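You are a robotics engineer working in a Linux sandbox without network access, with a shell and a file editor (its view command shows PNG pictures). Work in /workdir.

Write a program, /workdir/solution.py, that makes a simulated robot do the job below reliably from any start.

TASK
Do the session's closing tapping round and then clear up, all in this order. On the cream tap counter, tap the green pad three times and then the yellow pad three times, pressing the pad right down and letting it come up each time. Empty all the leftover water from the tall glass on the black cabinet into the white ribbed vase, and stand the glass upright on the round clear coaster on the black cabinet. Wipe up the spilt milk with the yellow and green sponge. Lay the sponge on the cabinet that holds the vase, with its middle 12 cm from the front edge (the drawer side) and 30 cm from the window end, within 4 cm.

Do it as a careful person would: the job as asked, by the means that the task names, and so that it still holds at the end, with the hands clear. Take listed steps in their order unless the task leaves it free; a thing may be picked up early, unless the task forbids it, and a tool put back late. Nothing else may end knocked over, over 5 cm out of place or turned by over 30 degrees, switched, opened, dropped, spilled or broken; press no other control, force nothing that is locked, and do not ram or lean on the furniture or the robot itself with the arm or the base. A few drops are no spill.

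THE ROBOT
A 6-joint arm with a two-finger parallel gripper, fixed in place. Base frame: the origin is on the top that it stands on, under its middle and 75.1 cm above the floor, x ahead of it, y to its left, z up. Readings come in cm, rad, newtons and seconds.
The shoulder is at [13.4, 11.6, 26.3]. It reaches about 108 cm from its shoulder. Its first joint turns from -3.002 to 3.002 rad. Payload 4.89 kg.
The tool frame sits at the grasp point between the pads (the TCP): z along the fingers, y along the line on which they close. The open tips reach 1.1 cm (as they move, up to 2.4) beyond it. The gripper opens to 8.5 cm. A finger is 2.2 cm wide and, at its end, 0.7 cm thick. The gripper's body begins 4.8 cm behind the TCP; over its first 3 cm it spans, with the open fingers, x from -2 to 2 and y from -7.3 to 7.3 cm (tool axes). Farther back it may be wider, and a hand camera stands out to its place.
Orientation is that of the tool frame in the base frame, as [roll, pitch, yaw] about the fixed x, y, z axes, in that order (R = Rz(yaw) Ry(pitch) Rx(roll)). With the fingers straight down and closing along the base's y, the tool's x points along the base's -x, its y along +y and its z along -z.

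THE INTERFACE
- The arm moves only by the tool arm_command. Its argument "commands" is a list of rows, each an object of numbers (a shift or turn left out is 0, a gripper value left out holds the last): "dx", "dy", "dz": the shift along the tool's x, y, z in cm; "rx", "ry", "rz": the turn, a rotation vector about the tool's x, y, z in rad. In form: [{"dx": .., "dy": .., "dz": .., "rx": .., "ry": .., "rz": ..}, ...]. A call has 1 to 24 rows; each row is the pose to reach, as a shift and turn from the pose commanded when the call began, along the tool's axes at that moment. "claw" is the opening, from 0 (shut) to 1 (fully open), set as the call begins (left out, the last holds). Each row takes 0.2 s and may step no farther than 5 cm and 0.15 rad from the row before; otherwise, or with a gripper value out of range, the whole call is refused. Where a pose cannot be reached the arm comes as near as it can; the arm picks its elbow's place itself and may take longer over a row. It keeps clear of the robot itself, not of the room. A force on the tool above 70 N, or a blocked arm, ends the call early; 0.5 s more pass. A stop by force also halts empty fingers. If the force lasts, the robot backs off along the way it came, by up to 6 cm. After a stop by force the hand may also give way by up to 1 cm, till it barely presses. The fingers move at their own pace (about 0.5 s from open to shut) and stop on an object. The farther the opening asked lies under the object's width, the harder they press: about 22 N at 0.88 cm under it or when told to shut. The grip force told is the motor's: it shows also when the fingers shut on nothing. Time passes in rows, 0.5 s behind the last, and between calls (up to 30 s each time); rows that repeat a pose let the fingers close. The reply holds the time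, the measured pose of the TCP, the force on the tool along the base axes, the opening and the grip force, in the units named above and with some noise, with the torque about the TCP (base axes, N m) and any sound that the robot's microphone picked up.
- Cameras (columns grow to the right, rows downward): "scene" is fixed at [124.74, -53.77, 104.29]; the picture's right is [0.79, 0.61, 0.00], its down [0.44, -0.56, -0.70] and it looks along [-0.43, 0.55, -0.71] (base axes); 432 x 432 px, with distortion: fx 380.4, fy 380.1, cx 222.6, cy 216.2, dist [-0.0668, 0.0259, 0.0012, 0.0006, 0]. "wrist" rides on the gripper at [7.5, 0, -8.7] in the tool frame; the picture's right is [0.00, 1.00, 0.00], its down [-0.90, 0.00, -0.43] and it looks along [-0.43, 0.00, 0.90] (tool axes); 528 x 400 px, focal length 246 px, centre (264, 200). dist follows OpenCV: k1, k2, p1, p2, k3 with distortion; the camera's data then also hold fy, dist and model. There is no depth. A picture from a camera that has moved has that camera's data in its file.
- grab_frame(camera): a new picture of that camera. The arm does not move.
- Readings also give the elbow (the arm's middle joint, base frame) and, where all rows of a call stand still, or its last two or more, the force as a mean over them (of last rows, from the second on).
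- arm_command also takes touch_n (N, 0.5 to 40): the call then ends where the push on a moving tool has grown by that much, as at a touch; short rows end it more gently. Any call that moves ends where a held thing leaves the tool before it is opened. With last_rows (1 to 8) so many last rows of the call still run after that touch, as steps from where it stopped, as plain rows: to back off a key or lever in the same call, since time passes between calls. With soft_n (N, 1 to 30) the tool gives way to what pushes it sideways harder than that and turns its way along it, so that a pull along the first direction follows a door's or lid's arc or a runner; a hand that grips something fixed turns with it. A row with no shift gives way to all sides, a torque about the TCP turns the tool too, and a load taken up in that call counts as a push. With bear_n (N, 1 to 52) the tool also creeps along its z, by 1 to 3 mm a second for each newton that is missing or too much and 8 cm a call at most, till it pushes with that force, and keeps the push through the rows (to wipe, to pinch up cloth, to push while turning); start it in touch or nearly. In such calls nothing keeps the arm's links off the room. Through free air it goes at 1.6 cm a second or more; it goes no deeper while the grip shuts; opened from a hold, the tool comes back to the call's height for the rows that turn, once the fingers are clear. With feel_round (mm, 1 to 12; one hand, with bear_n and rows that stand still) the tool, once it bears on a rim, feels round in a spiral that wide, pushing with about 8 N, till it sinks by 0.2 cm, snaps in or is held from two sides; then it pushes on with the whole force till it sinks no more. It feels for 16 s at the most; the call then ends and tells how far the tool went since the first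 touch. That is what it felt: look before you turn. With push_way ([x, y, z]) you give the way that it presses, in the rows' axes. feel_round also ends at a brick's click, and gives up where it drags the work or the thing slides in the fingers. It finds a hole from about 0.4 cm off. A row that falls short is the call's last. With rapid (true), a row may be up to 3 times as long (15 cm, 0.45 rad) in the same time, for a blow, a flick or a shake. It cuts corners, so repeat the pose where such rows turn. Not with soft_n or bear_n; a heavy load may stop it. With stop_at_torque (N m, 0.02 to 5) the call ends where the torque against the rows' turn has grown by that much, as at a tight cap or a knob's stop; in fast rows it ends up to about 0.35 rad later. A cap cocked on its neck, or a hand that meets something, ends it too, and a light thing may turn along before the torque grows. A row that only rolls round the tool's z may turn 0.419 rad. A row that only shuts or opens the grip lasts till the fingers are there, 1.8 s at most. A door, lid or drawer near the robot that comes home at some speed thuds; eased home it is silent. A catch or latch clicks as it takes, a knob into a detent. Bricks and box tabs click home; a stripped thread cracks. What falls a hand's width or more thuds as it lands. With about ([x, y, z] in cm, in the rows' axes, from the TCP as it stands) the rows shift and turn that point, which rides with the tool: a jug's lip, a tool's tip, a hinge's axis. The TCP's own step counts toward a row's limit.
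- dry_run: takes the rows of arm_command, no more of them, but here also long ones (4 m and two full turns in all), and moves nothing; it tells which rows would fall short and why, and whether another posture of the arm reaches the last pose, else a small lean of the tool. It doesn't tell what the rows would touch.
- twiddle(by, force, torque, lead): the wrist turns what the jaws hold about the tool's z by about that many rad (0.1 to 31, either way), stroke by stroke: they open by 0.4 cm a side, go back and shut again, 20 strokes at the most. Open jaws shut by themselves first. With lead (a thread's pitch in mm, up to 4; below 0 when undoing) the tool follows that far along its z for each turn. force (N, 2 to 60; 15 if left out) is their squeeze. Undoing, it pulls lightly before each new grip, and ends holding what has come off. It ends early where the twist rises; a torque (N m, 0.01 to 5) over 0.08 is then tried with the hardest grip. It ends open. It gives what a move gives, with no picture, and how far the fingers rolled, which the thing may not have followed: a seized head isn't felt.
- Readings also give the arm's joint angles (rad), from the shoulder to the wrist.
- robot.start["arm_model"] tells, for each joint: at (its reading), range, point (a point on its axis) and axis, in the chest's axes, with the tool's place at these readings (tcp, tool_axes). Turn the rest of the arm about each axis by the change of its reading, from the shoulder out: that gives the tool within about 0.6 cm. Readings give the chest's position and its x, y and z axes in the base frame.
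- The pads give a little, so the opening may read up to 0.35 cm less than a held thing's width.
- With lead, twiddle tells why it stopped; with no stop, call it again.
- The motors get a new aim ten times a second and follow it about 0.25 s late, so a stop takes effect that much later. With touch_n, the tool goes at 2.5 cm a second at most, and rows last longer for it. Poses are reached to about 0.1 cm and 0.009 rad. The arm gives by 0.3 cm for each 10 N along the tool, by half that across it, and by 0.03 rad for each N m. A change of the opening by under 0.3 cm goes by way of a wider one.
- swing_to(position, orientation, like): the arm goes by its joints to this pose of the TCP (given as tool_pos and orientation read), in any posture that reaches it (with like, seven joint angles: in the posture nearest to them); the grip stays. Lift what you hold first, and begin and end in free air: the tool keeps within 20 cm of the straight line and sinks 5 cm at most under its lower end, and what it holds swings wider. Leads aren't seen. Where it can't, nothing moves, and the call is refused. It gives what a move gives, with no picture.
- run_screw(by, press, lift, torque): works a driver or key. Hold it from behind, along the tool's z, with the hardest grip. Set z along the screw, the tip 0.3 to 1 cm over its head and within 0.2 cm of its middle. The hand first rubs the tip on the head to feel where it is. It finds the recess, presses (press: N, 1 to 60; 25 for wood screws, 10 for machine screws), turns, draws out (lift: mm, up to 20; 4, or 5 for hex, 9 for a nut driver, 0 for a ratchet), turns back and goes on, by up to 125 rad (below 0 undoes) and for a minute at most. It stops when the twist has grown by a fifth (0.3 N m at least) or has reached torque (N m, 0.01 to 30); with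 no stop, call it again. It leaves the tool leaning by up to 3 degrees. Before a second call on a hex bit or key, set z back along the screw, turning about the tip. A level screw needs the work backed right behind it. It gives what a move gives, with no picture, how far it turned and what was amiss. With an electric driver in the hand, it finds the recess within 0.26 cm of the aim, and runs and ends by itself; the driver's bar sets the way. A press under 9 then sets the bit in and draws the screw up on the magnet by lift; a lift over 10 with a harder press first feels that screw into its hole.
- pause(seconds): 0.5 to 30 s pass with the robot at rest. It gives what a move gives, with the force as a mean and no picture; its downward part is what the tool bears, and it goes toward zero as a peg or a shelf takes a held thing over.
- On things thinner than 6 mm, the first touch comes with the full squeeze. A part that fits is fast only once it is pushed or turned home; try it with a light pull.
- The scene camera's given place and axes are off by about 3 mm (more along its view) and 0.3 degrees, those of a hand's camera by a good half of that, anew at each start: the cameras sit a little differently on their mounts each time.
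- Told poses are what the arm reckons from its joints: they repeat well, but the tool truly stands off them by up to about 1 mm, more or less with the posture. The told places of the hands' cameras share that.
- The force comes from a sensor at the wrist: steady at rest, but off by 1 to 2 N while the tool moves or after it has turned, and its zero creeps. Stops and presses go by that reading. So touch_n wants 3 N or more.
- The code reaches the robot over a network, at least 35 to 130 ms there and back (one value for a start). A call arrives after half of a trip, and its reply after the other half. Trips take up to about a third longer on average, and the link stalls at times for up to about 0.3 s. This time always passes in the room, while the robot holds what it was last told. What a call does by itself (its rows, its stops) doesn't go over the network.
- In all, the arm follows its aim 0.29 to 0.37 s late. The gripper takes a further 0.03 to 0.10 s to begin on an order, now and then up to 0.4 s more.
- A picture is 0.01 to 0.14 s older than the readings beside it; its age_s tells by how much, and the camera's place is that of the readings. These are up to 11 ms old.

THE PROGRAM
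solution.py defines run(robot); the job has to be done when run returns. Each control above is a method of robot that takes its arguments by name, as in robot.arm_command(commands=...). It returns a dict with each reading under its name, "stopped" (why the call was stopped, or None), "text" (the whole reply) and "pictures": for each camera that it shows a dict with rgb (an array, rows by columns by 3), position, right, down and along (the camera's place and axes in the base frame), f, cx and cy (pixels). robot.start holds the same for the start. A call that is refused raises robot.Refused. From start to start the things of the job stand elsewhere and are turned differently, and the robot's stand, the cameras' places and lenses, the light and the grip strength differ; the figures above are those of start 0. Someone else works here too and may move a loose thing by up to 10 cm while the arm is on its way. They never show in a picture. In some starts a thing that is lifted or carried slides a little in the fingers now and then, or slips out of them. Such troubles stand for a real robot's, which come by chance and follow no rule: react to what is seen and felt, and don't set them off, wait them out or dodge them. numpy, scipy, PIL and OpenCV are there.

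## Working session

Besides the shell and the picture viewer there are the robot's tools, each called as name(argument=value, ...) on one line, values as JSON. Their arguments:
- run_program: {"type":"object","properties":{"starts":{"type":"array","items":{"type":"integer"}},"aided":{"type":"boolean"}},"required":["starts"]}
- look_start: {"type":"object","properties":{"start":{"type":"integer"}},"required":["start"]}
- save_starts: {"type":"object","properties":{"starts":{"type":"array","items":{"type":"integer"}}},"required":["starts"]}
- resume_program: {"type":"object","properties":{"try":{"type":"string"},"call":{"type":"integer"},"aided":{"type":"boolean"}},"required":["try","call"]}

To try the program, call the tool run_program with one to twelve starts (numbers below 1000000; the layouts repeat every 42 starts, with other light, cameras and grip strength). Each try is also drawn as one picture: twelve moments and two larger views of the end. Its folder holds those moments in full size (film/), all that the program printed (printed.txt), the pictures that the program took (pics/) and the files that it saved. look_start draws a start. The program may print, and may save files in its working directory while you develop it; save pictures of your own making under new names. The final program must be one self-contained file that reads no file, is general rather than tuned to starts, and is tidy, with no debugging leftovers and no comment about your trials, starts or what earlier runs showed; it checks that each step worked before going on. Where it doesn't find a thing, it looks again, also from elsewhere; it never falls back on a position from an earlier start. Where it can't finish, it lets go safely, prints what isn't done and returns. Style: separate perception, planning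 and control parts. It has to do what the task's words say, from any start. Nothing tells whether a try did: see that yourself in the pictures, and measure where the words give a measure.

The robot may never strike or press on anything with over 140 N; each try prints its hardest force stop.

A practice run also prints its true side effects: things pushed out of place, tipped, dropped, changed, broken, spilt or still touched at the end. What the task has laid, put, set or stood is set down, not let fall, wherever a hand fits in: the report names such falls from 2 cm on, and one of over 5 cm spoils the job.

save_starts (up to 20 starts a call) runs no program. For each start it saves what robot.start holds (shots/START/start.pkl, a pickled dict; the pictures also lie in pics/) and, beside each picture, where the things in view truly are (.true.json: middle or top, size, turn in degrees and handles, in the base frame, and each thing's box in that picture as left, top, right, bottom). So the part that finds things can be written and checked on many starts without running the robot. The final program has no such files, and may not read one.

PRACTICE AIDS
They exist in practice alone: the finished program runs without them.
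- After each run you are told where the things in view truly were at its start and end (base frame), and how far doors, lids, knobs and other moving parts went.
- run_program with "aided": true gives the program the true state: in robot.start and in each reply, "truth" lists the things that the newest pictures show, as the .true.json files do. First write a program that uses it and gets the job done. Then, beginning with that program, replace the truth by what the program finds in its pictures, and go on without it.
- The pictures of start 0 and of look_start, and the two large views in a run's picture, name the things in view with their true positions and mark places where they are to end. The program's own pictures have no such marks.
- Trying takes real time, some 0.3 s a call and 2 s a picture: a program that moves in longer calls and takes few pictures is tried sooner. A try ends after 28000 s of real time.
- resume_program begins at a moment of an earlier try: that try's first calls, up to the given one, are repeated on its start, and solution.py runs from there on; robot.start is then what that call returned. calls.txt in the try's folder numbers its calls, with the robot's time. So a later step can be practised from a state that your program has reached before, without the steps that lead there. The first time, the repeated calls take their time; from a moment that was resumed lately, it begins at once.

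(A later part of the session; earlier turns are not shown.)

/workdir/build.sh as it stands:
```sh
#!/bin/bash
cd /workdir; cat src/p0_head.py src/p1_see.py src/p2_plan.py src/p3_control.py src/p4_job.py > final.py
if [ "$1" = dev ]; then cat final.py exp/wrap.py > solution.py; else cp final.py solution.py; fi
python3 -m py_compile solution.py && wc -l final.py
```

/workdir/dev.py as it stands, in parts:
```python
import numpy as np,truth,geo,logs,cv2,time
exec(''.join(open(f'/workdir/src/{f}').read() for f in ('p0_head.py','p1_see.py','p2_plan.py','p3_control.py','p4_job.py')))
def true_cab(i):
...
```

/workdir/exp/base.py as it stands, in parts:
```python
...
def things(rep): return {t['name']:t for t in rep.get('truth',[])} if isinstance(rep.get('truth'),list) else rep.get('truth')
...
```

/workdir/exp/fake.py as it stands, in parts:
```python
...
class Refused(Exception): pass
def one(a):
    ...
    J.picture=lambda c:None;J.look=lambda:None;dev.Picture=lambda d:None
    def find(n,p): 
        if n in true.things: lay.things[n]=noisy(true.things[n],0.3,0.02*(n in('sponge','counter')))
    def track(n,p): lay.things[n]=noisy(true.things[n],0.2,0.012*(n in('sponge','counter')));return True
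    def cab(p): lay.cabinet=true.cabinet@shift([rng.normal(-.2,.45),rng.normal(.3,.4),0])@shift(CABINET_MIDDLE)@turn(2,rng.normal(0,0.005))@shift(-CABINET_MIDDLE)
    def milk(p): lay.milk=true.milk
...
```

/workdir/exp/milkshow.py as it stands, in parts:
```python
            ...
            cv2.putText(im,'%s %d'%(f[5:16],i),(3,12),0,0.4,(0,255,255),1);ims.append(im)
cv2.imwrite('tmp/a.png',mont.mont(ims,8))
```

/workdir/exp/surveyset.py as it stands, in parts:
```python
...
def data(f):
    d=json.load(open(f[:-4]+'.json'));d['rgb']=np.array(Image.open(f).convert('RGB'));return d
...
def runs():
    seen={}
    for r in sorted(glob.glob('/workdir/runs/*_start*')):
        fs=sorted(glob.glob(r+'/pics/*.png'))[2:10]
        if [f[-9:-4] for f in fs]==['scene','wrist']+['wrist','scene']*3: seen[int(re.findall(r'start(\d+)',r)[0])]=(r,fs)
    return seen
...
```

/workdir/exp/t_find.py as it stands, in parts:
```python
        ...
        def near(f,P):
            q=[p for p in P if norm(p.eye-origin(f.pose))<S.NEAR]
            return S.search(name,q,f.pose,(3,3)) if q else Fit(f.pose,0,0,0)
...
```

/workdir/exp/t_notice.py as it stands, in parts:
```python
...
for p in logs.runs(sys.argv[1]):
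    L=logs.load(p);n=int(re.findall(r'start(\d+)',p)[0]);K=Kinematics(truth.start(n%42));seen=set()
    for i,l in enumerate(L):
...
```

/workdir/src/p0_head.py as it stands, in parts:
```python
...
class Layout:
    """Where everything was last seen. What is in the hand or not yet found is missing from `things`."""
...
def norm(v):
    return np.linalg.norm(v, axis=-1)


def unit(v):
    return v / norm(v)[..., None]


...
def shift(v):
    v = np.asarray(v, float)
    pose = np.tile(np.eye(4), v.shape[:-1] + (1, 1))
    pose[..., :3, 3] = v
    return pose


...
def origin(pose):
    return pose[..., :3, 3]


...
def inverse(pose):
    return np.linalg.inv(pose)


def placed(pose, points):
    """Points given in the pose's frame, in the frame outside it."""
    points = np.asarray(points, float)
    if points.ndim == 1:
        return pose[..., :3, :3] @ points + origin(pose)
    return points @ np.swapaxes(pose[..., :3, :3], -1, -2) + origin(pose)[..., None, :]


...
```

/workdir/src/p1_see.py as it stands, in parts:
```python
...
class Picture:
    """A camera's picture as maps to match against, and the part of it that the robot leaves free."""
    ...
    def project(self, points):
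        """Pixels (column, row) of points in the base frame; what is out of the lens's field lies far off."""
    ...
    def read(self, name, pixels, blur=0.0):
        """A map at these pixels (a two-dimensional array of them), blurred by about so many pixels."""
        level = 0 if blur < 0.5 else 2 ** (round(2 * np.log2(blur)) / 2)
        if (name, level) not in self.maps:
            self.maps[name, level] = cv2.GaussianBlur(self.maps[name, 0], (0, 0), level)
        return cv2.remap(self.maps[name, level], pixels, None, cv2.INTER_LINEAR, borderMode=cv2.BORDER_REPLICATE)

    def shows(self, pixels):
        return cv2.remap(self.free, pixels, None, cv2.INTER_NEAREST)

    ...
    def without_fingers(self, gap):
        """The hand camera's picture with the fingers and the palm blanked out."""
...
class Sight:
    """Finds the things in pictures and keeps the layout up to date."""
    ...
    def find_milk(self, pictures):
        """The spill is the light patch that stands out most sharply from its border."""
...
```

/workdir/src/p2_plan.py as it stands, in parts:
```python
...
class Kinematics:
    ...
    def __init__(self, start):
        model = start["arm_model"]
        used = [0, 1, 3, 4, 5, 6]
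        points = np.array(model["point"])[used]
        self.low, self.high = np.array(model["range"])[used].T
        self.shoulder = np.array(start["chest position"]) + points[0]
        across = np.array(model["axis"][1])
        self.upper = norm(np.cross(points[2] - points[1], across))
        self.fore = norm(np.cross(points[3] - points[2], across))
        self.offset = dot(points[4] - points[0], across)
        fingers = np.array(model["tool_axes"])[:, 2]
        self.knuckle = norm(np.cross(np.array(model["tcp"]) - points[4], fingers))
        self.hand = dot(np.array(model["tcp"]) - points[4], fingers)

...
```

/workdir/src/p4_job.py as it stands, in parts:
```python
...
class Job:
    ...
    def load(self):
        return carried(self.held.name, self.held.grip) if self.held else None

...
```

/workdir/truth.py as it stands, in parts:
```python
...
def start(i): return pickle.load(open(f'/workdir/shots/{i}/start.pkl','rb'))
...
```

```bash
cd /workdir; mkdir -p tmp/old; sed "s#/workdir/src/#/workdir/src_v042/#" dev.py > tmp/old/dev.py; cp exp/t_notice.py tmp/old/; ./py tmp/old/t_notice.py '04[01]*'
```

```text
('moved', 'coaster', '', 'missed') 50
('moved', 'coaster', '', 'right') 46
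('moved', 'glass', '', 'missed') 44
('moved', 'glass', '', 'right') 3
('moved', 'glass', '', 'wrong') 1
('moved', 'glass', 'empty', 'missed') 67
('moved', 'glass', 'empty', 'right') 2
('still', 'coaster', 'kept') 165
('still', 'counter', 'kept') 165
('still', 'glass', 'kept') 117
('still', 'sponge', 'kept') 119
('still', 'vase', 'kept') 165
[]
```

```bash
cd /workdir; time ./py exp/fake.py 0 1 0 | tail -4
python3 - <<'E'
s=open('exp/fake.py').read()
s=s.replace("""    def find(n,p): 
""","""    def find(n,p): 
        if n=='glass' and not W.get('lied'):
            W['lied']=1;lay.things[n]=true.cabinet@shift([-2.5,38,0]);return
""")
open('exp/fake_lie.py','w').write(s)
E
./py exp/fake_lie.py 0 1 0 10 3 19 35
```

```text
39/0 ok t 211 picks 1 minmargin 1.3  
40/0 ok t 224 picks 2 minmargin 1.4  
41/0 ok t 198 picks 1 minmargin 1.1  
42 of 42
10/0 ok t 258 picks 2 minmargin 0.6  SETBACK NoRoom('there is no room to grip the glass')
 3/0 ok t 230 picks 1 minmargin 0.1  SETBACK NoRoom('there is no room to grip the glass')
19/0 ok t 246 picks 2 minmargin 0.7  SETBACK NoRoom('there is no room to grip the glass')
35/0 ok t 252 picks 2 minmargin 0.3  SETBACK NoRoom('there is no room to grip the glass')
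4 of 4
real	3m11.571s
user	6m5.993s
sys	0m3.167s
```

```bash
cd /workdir; ./build.sh dev; python3 -c "
import random;random.seed(77)
L=list(range(42));random.shuffle(L)
for r in range(4):
    print([l+42*random.randrange(300,23000) for l in L[11*r:11*r+11]])"
```

```text
1601 final.py
[465211, 133367, 143252, 806554, 647370, 121779, 752980, 159174, 386843, 624688, 875585]
[772339, 179773, 496244, 741629, 90208, 568709, 814256, 846051, 743356, 353650, 314227]
[800767, 662591, 566712, 202991, 541539, 30224, 60931, 84470, 694959, 883008, 66873]
[505382, 608274, 174864, 364945, 706269, 787179, 959838, 685418, 89602]
```

run_program(starts=[462136,465211,133367,143252,806554,647370,121779,752980,159174,386843,624688,875585])

```text
start 462136: the program ran to its end; ended at 262 s after 155 calls; force stops 0; side effects: none; picture: runs/043_start462136/film.png
truly, at the start (base frame, cm): green tapping pad middle [52.6, -4.0, 4.3], slid to -0.0 (shut 0.0, open 0.6); yellow tapping pad middle [59.6, -4.0, 4.3], slid to -0.0 (shut 0.0, open 0.6); tall glass middle [71.9, 30.6, 7.9], turned 89.0 degrees; ribbed vase middle [111.1, 17.9, 13.6], turned 0.0 degrees; glass coaster middle [54.5, 19.4, 0.5], turned -14.0 degrees; sponge middle [108.8, -0.1, 1.6]; right cabinet top top [82.9, 13.0, 0.0], turned 0.0 degrees
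truly, at the end (base frame, cm): green tapping pad middle [52.6, -4.0, 4.3], slid to -0.0 (shut 0.0, open 0.6); yellow tapping pad middle [59.6, -4.0, 4.3], slid to -0.0 (shut 0.0, open 0.6); tall glass middle [54.3, 19.1, 8.4], turned 119.0 degrees; ribbed vase middle [111.1, 17.9, 13.6], turned 0.0 degrees; sponge middle [99.2, -0.3, 1.6]; right cabinet top top [82.9, 13.0, 0.0], turned 0.0 degrees; red tapping pad middle [66.6, -4.0, 4.3], slid to -0.0 (shut 0.0, open 0.6); zero button middle [64.9, 2.8, 4.2], slid to -0.0 (shut 0.0, open 0.6); tap counter middle [59.6, 0.0, 1.8], turned 0.0 degrees
truly, parts that move: green tapping pad slides from 0 (shut) to 6 (open) mm: -0 at the start, -0 to 6 on the way, -0 at the end; yellow tapping pad slides from 0 (shut) to 6 (open) mm: -0 at the start, -0 to 6 on the way, -0 at the end; red tapping pad slides from 0 (shut) to 6 (open) mm: -0 at the start, -0 to -0 on the way, -0 at the end; zero button slides from 0 (shut) to 6 (open) mm: -0 at the start, -0 to -0 on the way, -0 at the end; counter pointer turns from 0 (shut) to 243 (open) degrees: 0 at the start, 0 to 72.9 on the way, 72.9 at the end; right cabinet upper drawer slides from 0 (shut) to 400 (open) mm: 0 at the start, 0 to 0 on the way, 0 at the end
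  glass grip h 9.5 pitch 18
  poured 3.40 N
  rest glass 0.5;  rest sponge 0.2;  tare -0.7 gap 5.17 sq 4.4 firm False
  rest sponge 0.6;  tare 0.1 gap 3.77 sq 8.7 firm True
  rest sponge 0.7;  tare 0.3 gap 3.77 sq 9.3 firm True
The job is done.

start 465211: the program ran to its end; ended at 273 s after 157 calls; force stops 0; side effects: none; picture: runs/043_start465211/film.png
truly, at the start (base frame, cm): green tapping pad middle [20.5, -33.2, 4.2], slid to -0.0 (shut 0.0, open 0.6); yellow tapping pad middle [25.5, -38.2, 4.2], slid to -0.0 (shut 0.0, open 0.6); tall glass middle [54.4, -36.0, 7.9], turned -24.0 degrees; ribbed vase middle [82.0, -63.5, 13.6], turned 131.0 degrees; glass coaster middle [62.2, -27.6, 0.5], turned -30.0 degrees; sponge middle [70.1, -81.4, 1.6]; right cabinet top top [60.8, -49.4, 0.0], turned -45.0 degrees
truly, at the end (base frame, cm): green tapping pad middle [20.5, -33.2, 4.2], slid to -0.0 (shut 0.0, open 0.6); yellow tapping pad middle [25.5, -38.2, 4.2], slid to -0.0 (shut 0.0, open 0.6); tall glass middle [62.2, -27.6, 8.4], turned -52.0 degrees; ribbed vase middle [82.0, -63.5, 13.6], turned 131.0 degrees; glass coaster middle [62.2, -27.6, 0.5], turned -30.0 degrees; sponge middle [62.4, -70.3, 1.6]; right cabinet top top [60.8, -49.4, 0.0], turned -45.0 degrees; red tapping pad middle [30.4, -43.1, 4.3], slid to -0.0 (shut 0.0, open 0.6); zero button middle [34.0, -37.1, 4.2], slid to -0.0 (shut 0.0, open 0.6)
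truly, parts that move: green tapping pad slides from 0 (shut) to 6 (open) mm: -0 at the start, -0 to 6 on the way, -0 at the end; yellow tapping pad slides from 0 (shut) to 6 (open) mm: -0 at the start, -0 to 6 on the way, -0 at the end; red tapping pad slides from 0 (shut) to 6 (open) mm: -0 at the start, -0 to -0 on the way, -0 at the end; zero button slides from 0 (shut) to 6 (open) mm: -0 at the start, -0 to -0 on the way, -0 at the end; counter pointer turns from 0 (shut) to 243 (open) degrees: 0 at the start, 0 to 72.9 on the way, 72.9 at the end; right cabinet upper drawer slides from 0 (shut) to 400 (open) mm: 0 at the start, 0 to 0 on the way, 0 at the end
  glass grip h 9.5 pitch 24
  poured 2.50 N
  rest glass 0.4;  rest sponge 0.5;  tare 1.2 gap 4.99 sq 3.9 firm False
  rest sponge 0.6;  tare 4.2 gap 3.77 sq 8.4 firm True
  rest sponge 0.7;  tare 0.4 gap 3.83 sq 8.1 firm True
The job is done.

start 133367: the program ran to its end; ended at 269 s after 159 calls; force stops 0; side effects: none; picture: runs/043_start133367/film.png
truly, at the start (base frame, cm): green tapping pad middle [49.8, -4.0, 4.3], slid to -0.0 (shut 0.0, open 0.6); yellow tapping pad middle [56.8, -4.0, 4.3], slid to -0.0 (shut 0.0, open 0.6); tall glass middle [79.5, 10.4, 7.9], turned -47.0 degrees; ribbed vase middle [108.3, 17.9, 13.6], turned 0.0 degrees; glass coaster middle [74.1, 26.6, 0.5], turned 62.0 degrees; sponge middle [104.3, -1.1, 1.6]; right cabinet top top [87.9, 13.0, 0.0], turned 0.0 degrees
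truly, at the end (base frame, cm): green tapping pad middle [49.8, -4.0, 4.3], slid to -0.0 (shut 0.0, open 0.6); yellow tapping pad middle [56.8, -4.0, 4.3], slid to -0.0 (shut 0.0, open 0.6); tall glass middle [74.1, 27.0, 8.4], turned -37.0 degrees; ribbed vase middle [108.3, 17.9, 13.6], turned 0.0 degrees; glass coaster middle [74.1, 26.6, 0.5], turned 62.0 degrees; sponge middle [103.5, -0.5, 1.6]; right cabinet top top [87.9, 13.0, 0.0], turned 0.0 degrees; red tapping pad middle [63.8, -4.0, 4.3], slid to -0.0 (shut 0.0, open 0.6); zero button middle [62.1, 2.8, 4.2], slid to -0.0 (shut 0.0, open 0.6); tap counter middle [56.8, 0.0, 1.8], turned 0.0 degrees
truly, parts that move: green tapping pad slides from 0 (shut) to 6 (open) mm: -0 at the start, -0 to 6 on the way, -0 at the end; yellow tapping pad slides from 0 (shut) to 6 (open) mm: -0 at the start, -0 to 6 on the way, -0 at the end; zero button slides from 0 (shut) to 6 (open) mm: -0 at the start, -0 to -0 on the way, -0 at the end; red tapping pad slides from 0 (shut) to 6 (open) mm: -0 at the start, -0 to -0 on the way, -0 at the end; counter pointer turns from 0 (shut) to 243 (open) degrees: 0 at the start, 0 to 72.9 on the way, 72.9 at the end; right cabinet upper drawer slides from 0 (shut) to 400 (open) mm: 0 at the start, 0 to 0 on the way, 0 at the end
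  glass grip h 9.5 pitch 18
  poured 2.70 N
  rest glass 0.5;  rest sponge 0.6;  tare 4.1 gap 5.2 sq 4.9 firm False
  rest sponge 0.6;  tare -0.1 gap 3.8 sq 8.8 firm True
  rest sponge 0.7;  tare -0.4 gap 3.8 sq 8.8 firm True
The job is done.

start 143252: the program ran to its end; ended at 270 s after 156 calls; force stops 0; side effects: none; picture: runs/043_start143252/film.png
truly, at the start (base frame, cm): green tapping pad middle [41.6, -4.0, 4.0], slid to -0.0 (shut 0.0, open 0.6); yellow tapping pad middle [48.6, -4.0, 4.1], slid to -0.0 (shut 0.0, open 0.6); tall glass middle [67.6, 24.4, 7.9], turned 5.0 degrees; ribbed vase middle [103.3, 19.8, 13.6], turned 83.0 degrees; glass coaster middle [54.3, 30.0, 0.5], turned 69.0 degrees; sponge middle [99.5, 1.3, 1.6]; right cabinet top top [82.9, 13.0, 0.0], turned 0.0 degrees
truly, at the end (base frame, cm): tall glass middle [54.3, 30.0, 8.4], turned 6.0 degrees; ribbed vase middle [103.3, 19.8, 13.6], turned 83.0 degrees; sponge middle [99.1, -0.5, 1.6]; right cabinet top top [82.9, 13.0, 0.0], turned 0.0 degrees; red tapping pad middle [55.6, -4.0, 4.2], slid to -0.0 (shut 0.0, open 0.6)
truly, parts that move: green tapping pad slides from 0 (shut) to 6 (open) mm: -0 at the start, -0 to 6 on the way, -0 at the end; yellow tapping pad slides from 0 (shut) to 6 (open) mm: -0 at the start, -0 to 6 on the way, -0 at the end; red tapping pad slides from 0 (shut) to 6 (open) mm: -0 at the start, -0 to -0 on the way, -0 at the end; zero button slides from 0 (shut) to 6 (open) mm: -0 at the start, -0 to -0 on the way, -0 at the end; counter pointer turns from 0 (shut) to 243 (open) degrees: 0 at the start, 0 to 72.9 on the way, 72.9 at the end; right cabinet upper drawer slides from 0 (shut) to 400 (open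) mm: 0 at the start, 0 to 0 on the way, 0 at the end
  glass grip h 9.5 pitch 24
  poured 3.30 N
  rest glass 0.5;  rest sponge 0.4;  tare -6.0 gap 5.04 sq 5.4 firm False
  rest sponge 0.6;  tare -1.6 gap 3.74 sq 8.6 firm True
  milk left None log 46
  rest sponge 0.8;  tare 0.7 gap 3.74 sq 8.4 firm True
The job is done.

start 806554: the program ran to its end; ended at 235 s after 136 calls; force stops 0; side effects: none; picture: runs/043_start806554/film.png
truly, at the start (base frame, cm): green tapping pad middle [44.2, -4.0, 4.3], slid to -0.0 (shut 0.0, open 0.6); yellow tapping pad middle [51.2, -4.0, 4.3], slid to -0.0 (shut 0.0, open 0.6); tall glass middle [72.1, 27.3, 7.9], turned 110.0 degrees; ribbed vase middle [102.6, 17.9, 13.6], turned 0.0 degrees; glass coaster middle [60.0, 25.1, 0.5], turned -141.0 degrees; sponge middle [102.6, -3.6, 1.6]; right cabinet top top [82.9, 13.0, 0.0], turned 0.0 degrees
truly, at the end (base frame, cm): green tapping pad middle [44.2, -4.0, 4.3], slid to -0.0 (shut 0.0, open 0.6); yellow tapping pad middle [51.2, -4.0, 4.3], slid to -0.0 (shut 0.0, open 0.6); tall glass middle [59.7, 25.0, 8.4], turned 120.0 degrees; ribbed vase middle [102.6, 17.9, 13.6], turned 0.0 degrees; sponge middle [98.5, -0.4, 1.6]; right cabinet top top [82.9, 13.0, 0.0], turned 0.0 degrees; red tapping pad middle [58.2, -4.0, 4.3], slid to -0.0 (shut 0.0, open 0.6); zero button middle [56.5, 2.8, 4.2], slid to -0.0 (shut 0.0, open 0.6)
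truly, parts that move: green tapping pad slides from 0 (shut) to 6 (open) mm: -0 at the start, -0 to 6 on the way, -0 at the end; yellow tapping pad slides from 0 (shut) to 6 (open) mm: -0 at the start, -0 to 6 on the way, -0 at the end; red tapping pad slides from 0 (shut) to 6 (open) mm: -0 at the start, -0 to -0 on the way, -0 at the end; zero button slides from 0 (shut) to 6 (open) mm: -0 at the start, -0 to -0 on the way, -0 at the end; counter pointer turns from 0 (shut) to 243 (open) degrees: 0 at the start, 0 to 72.9 on the way, 72.9 at the end; right cabinet upper drawer slides from 0 (shut) to 400 (open) mm: 0 at the start, 0 to 0 on the way, 0 at the end
  glass grip h 9.5 pitch 24
  poured 3.00 N
  rest glass 0.5;  rest sponge 0.7;  tare -0.2 gap 3.72 sq 8.3 firm True
  rest sponge 0.7;  tare 0.2 gap 3.77 sq 8.2 firm True
The job is done.

start 647370: the program ran to its end; ended at 269 s after 141 calls; force stops 0; side effects: none; picture: runs/043_start647370/film.png
truly, at the start (base frame, cm): green tapping pad middle [35.8, -4.0, 3.9], slid to -0.0 (shut 0.0, open 0.6); yellow tapping pad middle [42.8, -4.0, 4.1], slid to -0.0 (shut 0.0, open 0.6); tall glass middle [62.0, 26.7, 7.9], turned 103.0 degrees; ribbed vase middle [94.4, 17.9, 13.6], turned 0.0 degrees; glass coaster middle [48.1, 26.5, 0.5], turned -23.0 degrees; sponge middle [95.5, -2.1, 1.6]; right cabinet top top [77.9, 13.0, 0.0], turned 0.0 degrees
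truly, at the end (base frame, cm): yellow tapping pad middle [42.8, -4.0, 4.1], slid to -0.0 (shut 0.0, open 0.6); tall glass middle [48.2, 26.7, 8.4], turned 117.0 degrees; ribbed vase middle [94.4, 17.9, 13.6], turned 0.0 degrees; sponge middle [93.5, 0.1, 1.6]; right cabinet top top [77.9, 13.0, 0.0], turned 0.0 degrees
truly, parts that move: green tapping pad slides from 0 (shut) to 6 (open) mm: -0 at the start, -0 to 6 on the way, -0 at the end; yellow tapping pad slides from 0 (shut) to 6 (open) mm: -0 at the start, -0 to 6 on the way, -0 at the end; zero button slides from 0 (shut) to 6 (open) mm: -0 at the start, -0 to -0 on the way, -0 at the end; red tapping pad slides from 0 (shut) to 6 (open) mm: -0 at the start, -0 to -0 on the way, -0 at the end; counter pointer turns from 0 (shut) to 243 (open) degrees: 0.1 at the start, 0.1 to 72.9 on the way, 72.9 at the end; right cabinet upper drawer slides from 0 (shut) to 400 (open) mm: 0 at the start, 0 to 0 on the way, 0 at the end
  glass grip h 9.4 pitch 24
  poured 2.60 N
  rest glass 0.5;  rest sponge 0.7;  tare -0.1 gap 3.67 sq 9.5 firm True
  milk left None log 43
  rest sponge 0.7;  tare -0.4 gap 3.67 sq 8.8 firm True
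The job is done.

start 121779: the program ran to its end; ended at 249 s after 140 calls; force stops 0; side effects: none; picture: runs/043_start121779/film.png
truly, at the start (base frame, cm): green tapping pad middle [40.7, -4.0, 3.9], slid to -0.0 (shut 0.0, open 0.6); yellow tapping pad middle [47.7, -4.0, 4.1], slid to -0.0 (shut 0.0, open 0.6); tall glass middle [62.0, 29.3, 7.9], turned -161.0 degrees; ribbed vase middle [98.7, 19.5, 13.6], turned -174.0 degrees; glass coaster middle [49.5, 27.9, 0.5], turned 56.0 degrees; sponge middle [99.3, -3.4, 1.6]; right cabinet top top [82.9, 13.0, 0.0], turned 0.0 degrees
truly, at the end (base frame, cm): green tapping pad middle [40.7, -4.0, 3.9], slid to -0.0 (shut 0.0, open 0.6); tall glass middle [49.1, 28.1, 8.4], turned -150.0 degrees; ribbed vase middle [98.7, 19.5, 13.6], turned -174.0 degrees; glass coaster middle [49.5, 27.9, 0.5], turned 56.0 degrees; sponge middle [98.9, -0.5, 1.6]; right cabinet top top [82.9, 13.0, 0.0], turned 0.0 degrees
truly, parts that move: green tapping pad slides from 0 (shut) to 6 (open) mm: -0 at the start, -0 to 6 on the way, -0 at the end; yellow tapping pad slides from 0 (shut) to 6 (open) mm: -0 at the start, -0 to 6 on the way, -0 at the end; zero button slides from 0 (shut) to 6 (open) mm: -0 at the start, -0 to -0 on the way, -0 at the end; red tapping pad slides from 0 (shut) to 6 (open) mm: -0 at the start, -0 to -0 on the way, -0 at the end; counter pointer turns from 0 (shut) to 243 (open) degrees: 0.1 at the start, 0.1 to 72.9 on the way, 72.9 at the end; right cabinet upper drawer slides from 0 (shut) to 400 (open) mm: 0 at the start, 0 to 0 on the way, 0 at the end
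  glass grip h 9.5 pitch 24
  poured 3.00 N
  rest glass 0.6;  rest sponge 0.7;  tare 0.4 gap 3.76 sq 8.3 firm True
  milk left None log 43
  rest sponge 0.6;  tare -0.1 gap 3.76 sq 8.5 firm True
The job is done.

start 752980: the program ran to its end; ended at 256 s after 141 calls; force stops 0; side effects: none; picture: runs/043_start752980/film.png
truly, at the start (base frame, cm): green tapping pad middle [43.6, -4.0, 4.3], slid to -0.0 (shut 0.0, open 0.6); yellow tapping pad middle [50.6, -4.0, 4.3], slid to -0.0 (shut 0.0, open 0.6); tall glass middle [69.5, 8.8, 7.9], turned -110.0 degrees; ribbed vase middle [102.1, 17.9, 13.6], turned 0.0 degrees; glass coaster middle [50.1, 21.0, 0.5], turned 83.0 degrees; sponge middle [103.1, -1.4, 1.6]; right cabinet top top [82.9, 13.0, 0.0], turned 0.0 degrees
truly, at the end (base frame, cm): green tapping pad middle [43.6, -4.0, 4.3], slid to -0.0 (shut 0.0, open 0.6); yellow tapping pad middle [50.6, -4.0, 4.3], slid to -0.0 (shut 0.0, open 0.6); tall glass middle [49.9, 21.0, 8.4], turned -89.0 degrees; ribbed vase middle [102.1, 17.9, 13.6], turned 0.0 degrees; glass coaster middle [50.1, 21.0, 0.5], turned 83.0 degrees; sponge middle [98.7, -0.5, 1.6]; right cabinet top top [82.9, 13.0, 0.0], turned 0.0 degrees; red tapping pad middle [57.6, -4.0, 4.3], slid to -0.0 (shut 0.0, open 0.6); zero button middle [55.9, 2.8, 4.2], slid to -0.0 (shut 0.0, open 0.6)
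truly, parts that move: green tapping pad slides from 0 (shut) to 6 (open) mm: -0 at the start, -0 to 6 on the way, -0 at the end; yellow tapping pad slides from 0 (shut) to 6 (open) mm: -0 at the start, -0 to 6 on the way, -0 at the end; zero button slides from 0 (shut) to 6 (open) mm: -0 at the start, -0 to -0 on the way, -0 at the end; red tapping pad slides from 0 (shut) to 6 (open) mm: -0 at the start, -0 to -0 on the way, -0 at the end; counter pointer turns from 0 (shut) to 243 (open) degrees: 0 at the start, 0 to 72.9 on the way, 72.9 at the end; right cabinet upper drawer slides from 0 (shut) to 400 (open) mm: 0 at the start, 0 to 0 on the way, 0 at the end
  glass grip h 9.5 pitch 24
  poured 2.90 N
  rest glass 0.5;  rest sponge 0.7;  tare -0.3 gap 3.84 sq 7.8 firm True
  milk left None log 43
  rest sponge 0.8;  tare 0.3 gap 3.8 sq 7.8 firm True
The job is done.

start 159174: the program ran to its end; ended at 253 s after 142 calls; force stops 0; side effects: none; picture: runs/043_start159174/film.png
truly, at the start (base frame, cm): green tapping pad middle [42.5, -4.0, 4.3], slid to -0.0 (shut 0.0, open 0.6); yellow tapping pad middle [49.5, -4.0, 4.3], slid to -0.0 (shut 0.0, open 0.6); tall glass middle [62.2, 30.4, 7.9], turned 121.0 degrees; ribbed vase middle [101.0, 17.9, 13.6], turned 0.0 degrees; glass coaster middle [69.8, 14.9, 0.5], turned -44.0 degrees; sponge middle [106.0, -2.6, 1.6]; right cabinet top top [72.9, 13.0, 0.0], turned 0.0 degrees
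truly, at the end (base frame, cm): tall glass middle [69.6, 15.5, 8.4], turned 87.0 degrees; ribbed vase middle [101.0, 17.9, 13.6], turned 0.0 degrees; glass coaster middle [69.8, 14.9, 0.5], turned -44.0 degrees; sponge middle [88.4, -0.6, 1.6]; right cabinet top top [72.9, 13.0, 0.0], turned 0.0 degrees; red tapping pad middle [56.5, -4.0, 4.3], slid to -0.0 (shut 0.0, open 0.6); tap counter middle [49.5, 0.0, 1.8], turned 0.0 degrees
truly, parts that move: green tapping pad slides from 0 (shut) to 6 (open) mm: -0 at the start, -0 to 6 on the way, -0 at the end; yellow tapping pad slides from 0 (shut) to 6 (open) mm: -0 at the start, -0 to 6 on the way, -0 at the end; counter pointer turns from 0 (shut) to 243 (open) degrees: 0 at the start, 0 to 72.9 on the way, 72.9 at the end; zero button slides from 0 (shut) to 6 (open) mm: -0 at the start, -0 to -0 on the way, -0 at the end; red tapping pad slides from 0 (shut) to 6 (open) mm: -0 at the start, -0 to -0 on the way, -0 at the end; right cabinet upper drawer slides from 0 (shut) to 400 (open) mm: 0 at the start, 0 to 0 on the way, 0 at the end
  glass grip h 9.5 pitch 18
  poured 3.00 N
  rest glass 0.5;  rest sponge 0.7;  tare -3.2 gap 3.72 sq 8.5 firm True
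  milk left None log 43
  rest sponge 0.5;  tare 2.1 gap 3.72 sq 9.2 firm True
The job is done.

start 386843: the program ran to its end; ended at 243 s after 140 calls; force stops 0; side effects: none; picture: runs/043_start386843/film.png
truly, at the start (base frame, cm): green tapping pad middle [43.2, -4.0, 4.2], slid to -0.0 (shut 0.0, open 0.6); yellow tapping pad middle [50.2, -4.0, 4.3], slid to -0.0 (shut 0.0, open 0.6); tall glass middle [71.7, -1.6, 7.9], turned -87.0 degrees; ribbed vase middle [100.2, 17.3, 13.6], turned -97.0 degrees; glass coaster middle [44.1, 25.6, 0.5], turned -164.0 degrees; sponge middle [104.2, -2.0, 1.6]; right cabinet top top [82.9, 13.0, 0.0], turned 0.0 degrees
truly, at the end (base frame, cm): green tapping pad middle [43.2, -4.0, 4.2], slid to -0.0 (shut 0.0, open 0.6); yellow tapping pad middle [50.2, -4.0, 4.3], slid to -0.0 (shut 0.0, open 0.6); tall glass middle [44.0, 25.7, 8.4], turned -60.0 degrees; ribbed vase middle [100.2, 17.3, 13.6], turned -97.0 degrees; sponge middle [98.1, -0.5, 1.6]; right cabinet top top [82.9, 13.0, 0.0], turned 0.0 degrees; red tapping pad middle [57.2, -4.0, 4.3], slid to -0.0 (shut 0.0, open 0.6); zero button middle [55.5, 2.8, 4.2], slid to -0.0 (shut 0.0, open 0.6)
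truly, parts that move: green tapping pad slides from 0 (shut) to 6 (open) mm: -0 at the start, -0 to 6 on the way, -0 at the end; yellow tapping pad slides from 0 (shut) to 6 (open) mm: -0 at the start, -0 to 6 on the way, -0 at the end; zero button slides from 0 (shut) to 6 (open) mm: -0 at the start, -0 to -0 on the way, -0 at the end; red tapping pad slides from 0 (shut) to 6 (open) mm: -0 at the start, -0 to -0 on the way, -0 at the end; counter pointer turns from 0 (shut) to 243 (open) degrees: 0 at the start, 0 to 72.9 on the way, 72.9 at the end; right cabinet upper drawer slides from 0 (shut) to 400 (open) mm: 0 at the start, 0 to 0 on the way, 0 at the end
  glass grip h 9.5 pitch 24
  poured 2.40 N
  rest glass 0.5;  rest sponge 0.6;  tare -0.6 gap 3.88 sq 8.6 firm True
  milk left None log 43
  rest sponge 0.6;  tare 1.3 gap 3.88 sq 8.3 firm True
The job is done.

start 624688: the program ran to its end; ended at 286 s after 162 calls; force stops 0; side effects: none; picture: runs/043_start624688/film.png
truly, at the start (base frame, cm): green tapping pad middle [40.8, -9.0, 3.9], slid to -0.0 (shut 0.0, open 0.6); yellow tapping pad middle [47.8, -9.0, 4.1], slid to -0.0 (shut 0.0, open 0.6); tall glass middle [65.6, 13.0, 7.9], turned 111.0 degrees; ribbed vase middle [99.4, 12.9, 13.6], turned 0.0 degrees; glass coaster middle [70.9, 25.3, 0.5], turned 56.0 degrees; sponge middle [99.8, -6.6, 1.6]; right cabinet top top [82.9, 8.0, 0.0], turned 0.0 degrees
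truly, at the end (base frame, cm): green tapping pad middle [40.8, -9.0, 3.9], slid to -0.0 (shut 0.0, open 0.6); yellow tapping pad middle [47.8, -9.0, 4.1], slid to -0.0 (shut 0.0, open 0.6); tall glass middle [71.2, 25.8, 8.4], turned 86.0 degrees; ribbed vase middle [99.4, 12.9, 13.6], turned 0.0 degrees; glass coaster middle [70.9, 25.3, 0.5], turned 56.0 degrees; sponge middle [98.7, -5.7, 1.6]; right cabinet top top [82.9, 8.0, 0.0], turned 0.0 degrees; red tapping pad middle [54.8, -9.0, 4.2], slid to -0.0 (shut 0.0, open 0.6)
truly, parts that move: green tapping pad slides from 0 (shut) to 6 (open) mm: -0 at the start, -0 to 6 on the way, -0 at the end; yellow tapping pad slides from 0 (shut) to 6 (open) mm: -0 at the start, -0 to 6 on the way, -0 at the end; red tapping pad slides from 0 (shut) to 6 (open) mm: -0 at the start, -0 to -0 on the way, -0 at the end; zero button slides from 0 (shut) to 6 (open) mm: -0 at the start, -0 to -0 on the way, -0 at the end; counter pointer turns from 0 (shut) to 243 (open) degrees: 0.1 at the start, 0.1 to 72.9 on the way, 72.9 at the end; right cabinet upper drawer slides from 0 (shut) to 400 (open) mm: 0 at the start, 0 to 0 on the way, 0 at the end
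  glass grip h 9.5 pitch 18
  poured 2.70 N
  rest glass 0.6;  rest sponge 0.5;  tare -0.1 gap 4.96 sq 5.5 firm False
  rest sponge 0.7;  tare -0.3 gap 3.67 sq 8.4 firm True
  milk left None log 48
  rest sponge 0.7;  tare 0.4 gap 3.67 sq 9.2 firm True
The job is done.

start 875585: the program ran to its end; ended at 255 s after 143 calls; force stops 0; side effects: none; picture: runs/043_start875585/film.png
truly, at the start (base frame, cm): green tapping pad middle [45.1, -9.0, 4.3], slid to -0.0 (shut 0.0, open 0.6); yellow tapping pad middle [52.1, -9.0, 4.3], slid to -0.0 (shut 0.0, open 0.6); tall glass middle [81.5, 4.1, 7.9], turned 101.0 degrees; ribbed vase middle [105.1, 14.6, 13.6], turned 14.0 degrees; glass coaster middle [60.8, 16.3, 0.5], turned -38.0 degrees; sponge middle [108.3, -8.5, 1.6]; right cabinet top top [82.9, 8.0, 0.0], turned 0.0 degrees
truly, at the end (base frame, cm): green tapping pad middle [45.1, -9.0, 4.3], slid to -0.0 (shut 0.0, open 0.6); yellow tapping pad middle [52.1, -9.0, 4.3], slid to -0.0 (shut 0.0, open 0.6); tall glass middle [60.7, 16.8, 8.4], turned 134.0 degrees; ribbed vase middle [105.1, 14.6, 13.6], turned 14.0 degrees; sponge middle [99.4, -5.3, 1.6]; right cabinet top top [82.9, 8.0, 0.0], turned 0.0 degrees; red tapping pad middle [59.1, -9.0, 4.3], slid to -0.0 (shut 0.0, open 0.6); zero button middle [57.4, -2.2, 4.2], slid to -0.0 (shut 0.0, open 0.6)
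truly, parts that move: green tapping pad slides from 0 (shut) to 6 (open) mm: -0 at the start, -0 to 6 on the way, -0 at the end; yellow tapping pad slides from 0 (shut) to 6 (open) mm: -0 at the start, -0 to 6 on the way, -0 at the end; zero button slides from 0 (shut) to 6 (open) mm: -0 at the start, -0 to -0 on the way, -0 at the end; red tapping pad slides from 0 (shut) to 6 (open) mm: -0 at the start, -0 to -0 on the way, -0 at the end; counter pointer turns from 0 (shut) to 243 (open) degrees: 0 at the start, 0 to 72.9 on the way, 72.9 at the end
  glass grip h 9.5 pitch 18
  poured 3.10 N
  rest glass 0.5;  rest sponge 1.0;  tare -4.9 gap 3.72 sq 8.1 firm True
  rest sponge 0.7;  tare -0.8 gap 3.72 sq 8.3 firm True
The job is done.
```

```bash
cd /workdir; cat exp/milkshow.py; cat > exp/endshow.py <<'E'
# from any run (final or dev): crops of the milk before / at the end, and of the glass before / on the coaster
from exp.surveyset import *
import sys
rows=[]
def top(d,cab,c,half=11,px=150):
    g=np.linspace(-half,half,px);x,y=np.meshgrid(g,-g);P=Picture(d)
    pix=P.project(placed(cab,np.stack([x+c[0],y+c[1],0*x],-1)).astype(np.float32))
    return cv2.remap(d['rgb'],pix.astype(np.float32),None,cv2.INTER_LINEAR)
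for r in sorted(glob.glob('/workdir/runs/'+sys.argv[1])):
    n=int(re.findall(r'start(\d+)',r)[0]);fs=sorted(glob.glob(r+'/pics/*.png'))
    K,P,T,cab=load(n,fs[2:10]);lay=Layout(cab,{k:v for k,v in T.items() if k!='coaster'});Sight(lay).find_milk(P[2:])
    c=placed(inverse(cab),lay.milk.mean(0));W=[f for f in fs if 'wrist' in f]
    def seen(f):
        d=data(f);return Picture(d).without_fingers(8.5).shows(Picture(d).project(lay.milk[None].astype(np.float32))).mean()
    first=max(W[2:5],key=seen);last=max(W[-3:][::-1],key=lambda f:round(seen(f),1))
    ims=[top(data(first),cab,c),top(data(last),cab,c),top(data([f for f in fs if 'scene' in f][-1]),cab,c)]
    # the picture after letting go of the glass: the last one from near the coaster
    g=origin(T['coaster'])+8*Z;near=[f for f in W if 14<norm(np.array(data(f)['position'])-g)<30 and unit(g-data(f)['position'])@data(f)['along']>0.85]
    d=data(near[-1]);ims.append(cv2.resize(d['rgb'][:,64:464],(150,150),interpolation=cv2.INTER_AREA))
    im=(255*(np.hstack(ims)/255)**0.75).astype(np.uint8);cv2.putText(im,str(n),(3,12),0,0.45,(255,255,0),1);rows.append(im)
while len(rows)%2: rows.append(0*rows[0])
Image.fromarray(cv2.resize(np.vstack([np.hstack(rows[i:i+2]) for i in range(0,len(rows),2)]),None,fx=1.4,fy=1.4)).save('tmp/a.png')
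E
./py exp/endshow.py '043*'
```

```text
from dev import *
import pickle,glob,sys,mont
ims=[]
for f in sum([sorted(glob.glob(p+'/log.pkl')) for p in sys.argv[1:]],[]):
    LOG=pickle.load(open(f,'rb'))
    for i,l in enumerate(LOG):
        if l['name']=='wrist' and l['tag'] in('wipe','lay_sponge/seek') :
            p=Picture(l['cam']);m=l['layout']['milk'];C=l['layout']['cabinet'];c=placed(inverse(C),m.mean(0))
            x,y=np.meshgrid(np.arange(-9,9,0.09),np.arange(9,-9,-0.09));px=p.project(placed(C,np.stack([x+c[0],y+c[1],0*x],-1)))
            im=cv2.remap(l['cam']['rgb'],px,None,cv2.INTER_LINEAR)[...,::-1];im=np.clip(im*(90/max(np.median(im),5)),0,255).astype(np.uint8).copy()
            cv2.putText(im,'%s %d'%(f[5:16],i),(3,12),0,0.4,(0,255,255),1);ims.append(im)
cv2.imwrite('tmp/a.png',mont.mont(ims,8))
```

View /workdir/tmp/a.png

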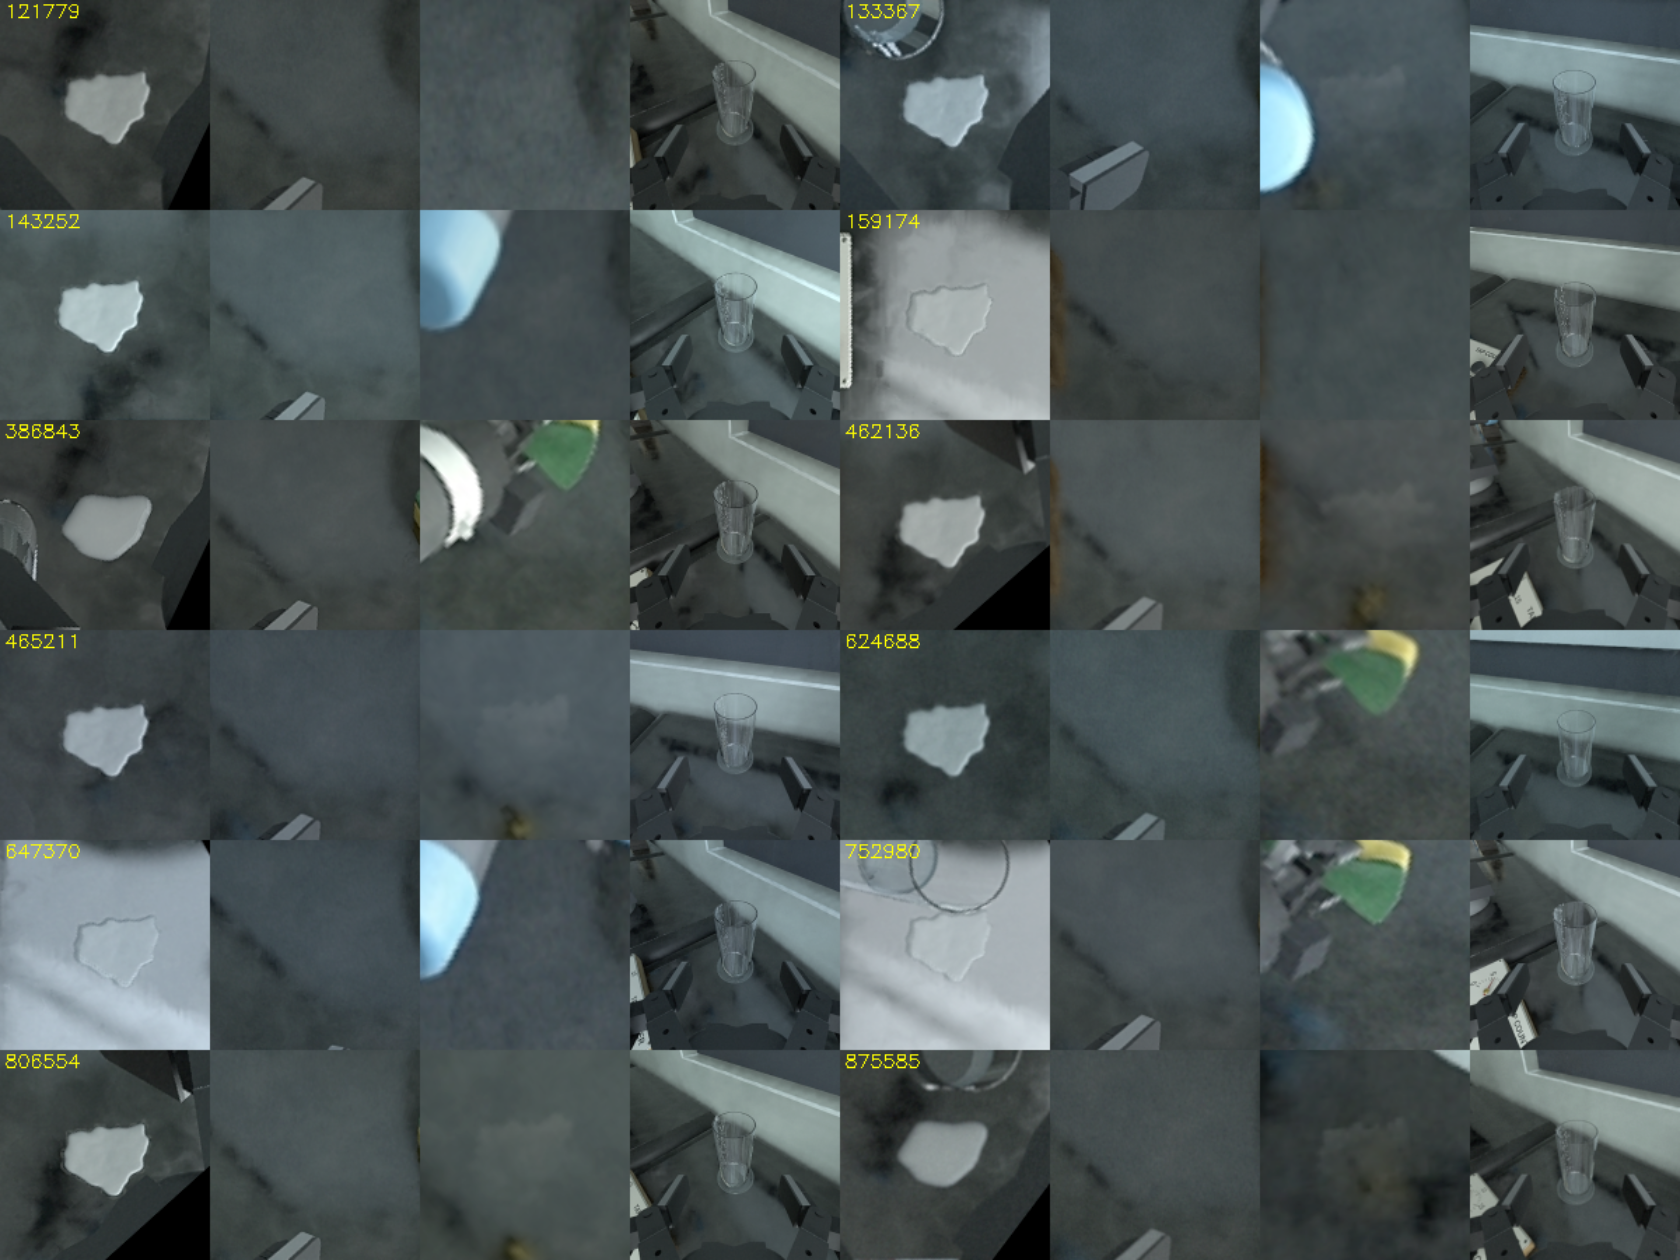

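```bash
cd /workdir; ./build.sh; cmp final.py solution.py && grep -c "pickle\|truth\|open(" solution.py; awk 'length>120' solution.py | wc -l; python3 -m pyflakes solution.py 2>&1 | head
```

```text
1601 final.py
0
0
python3.13: No module named pyflakes
```

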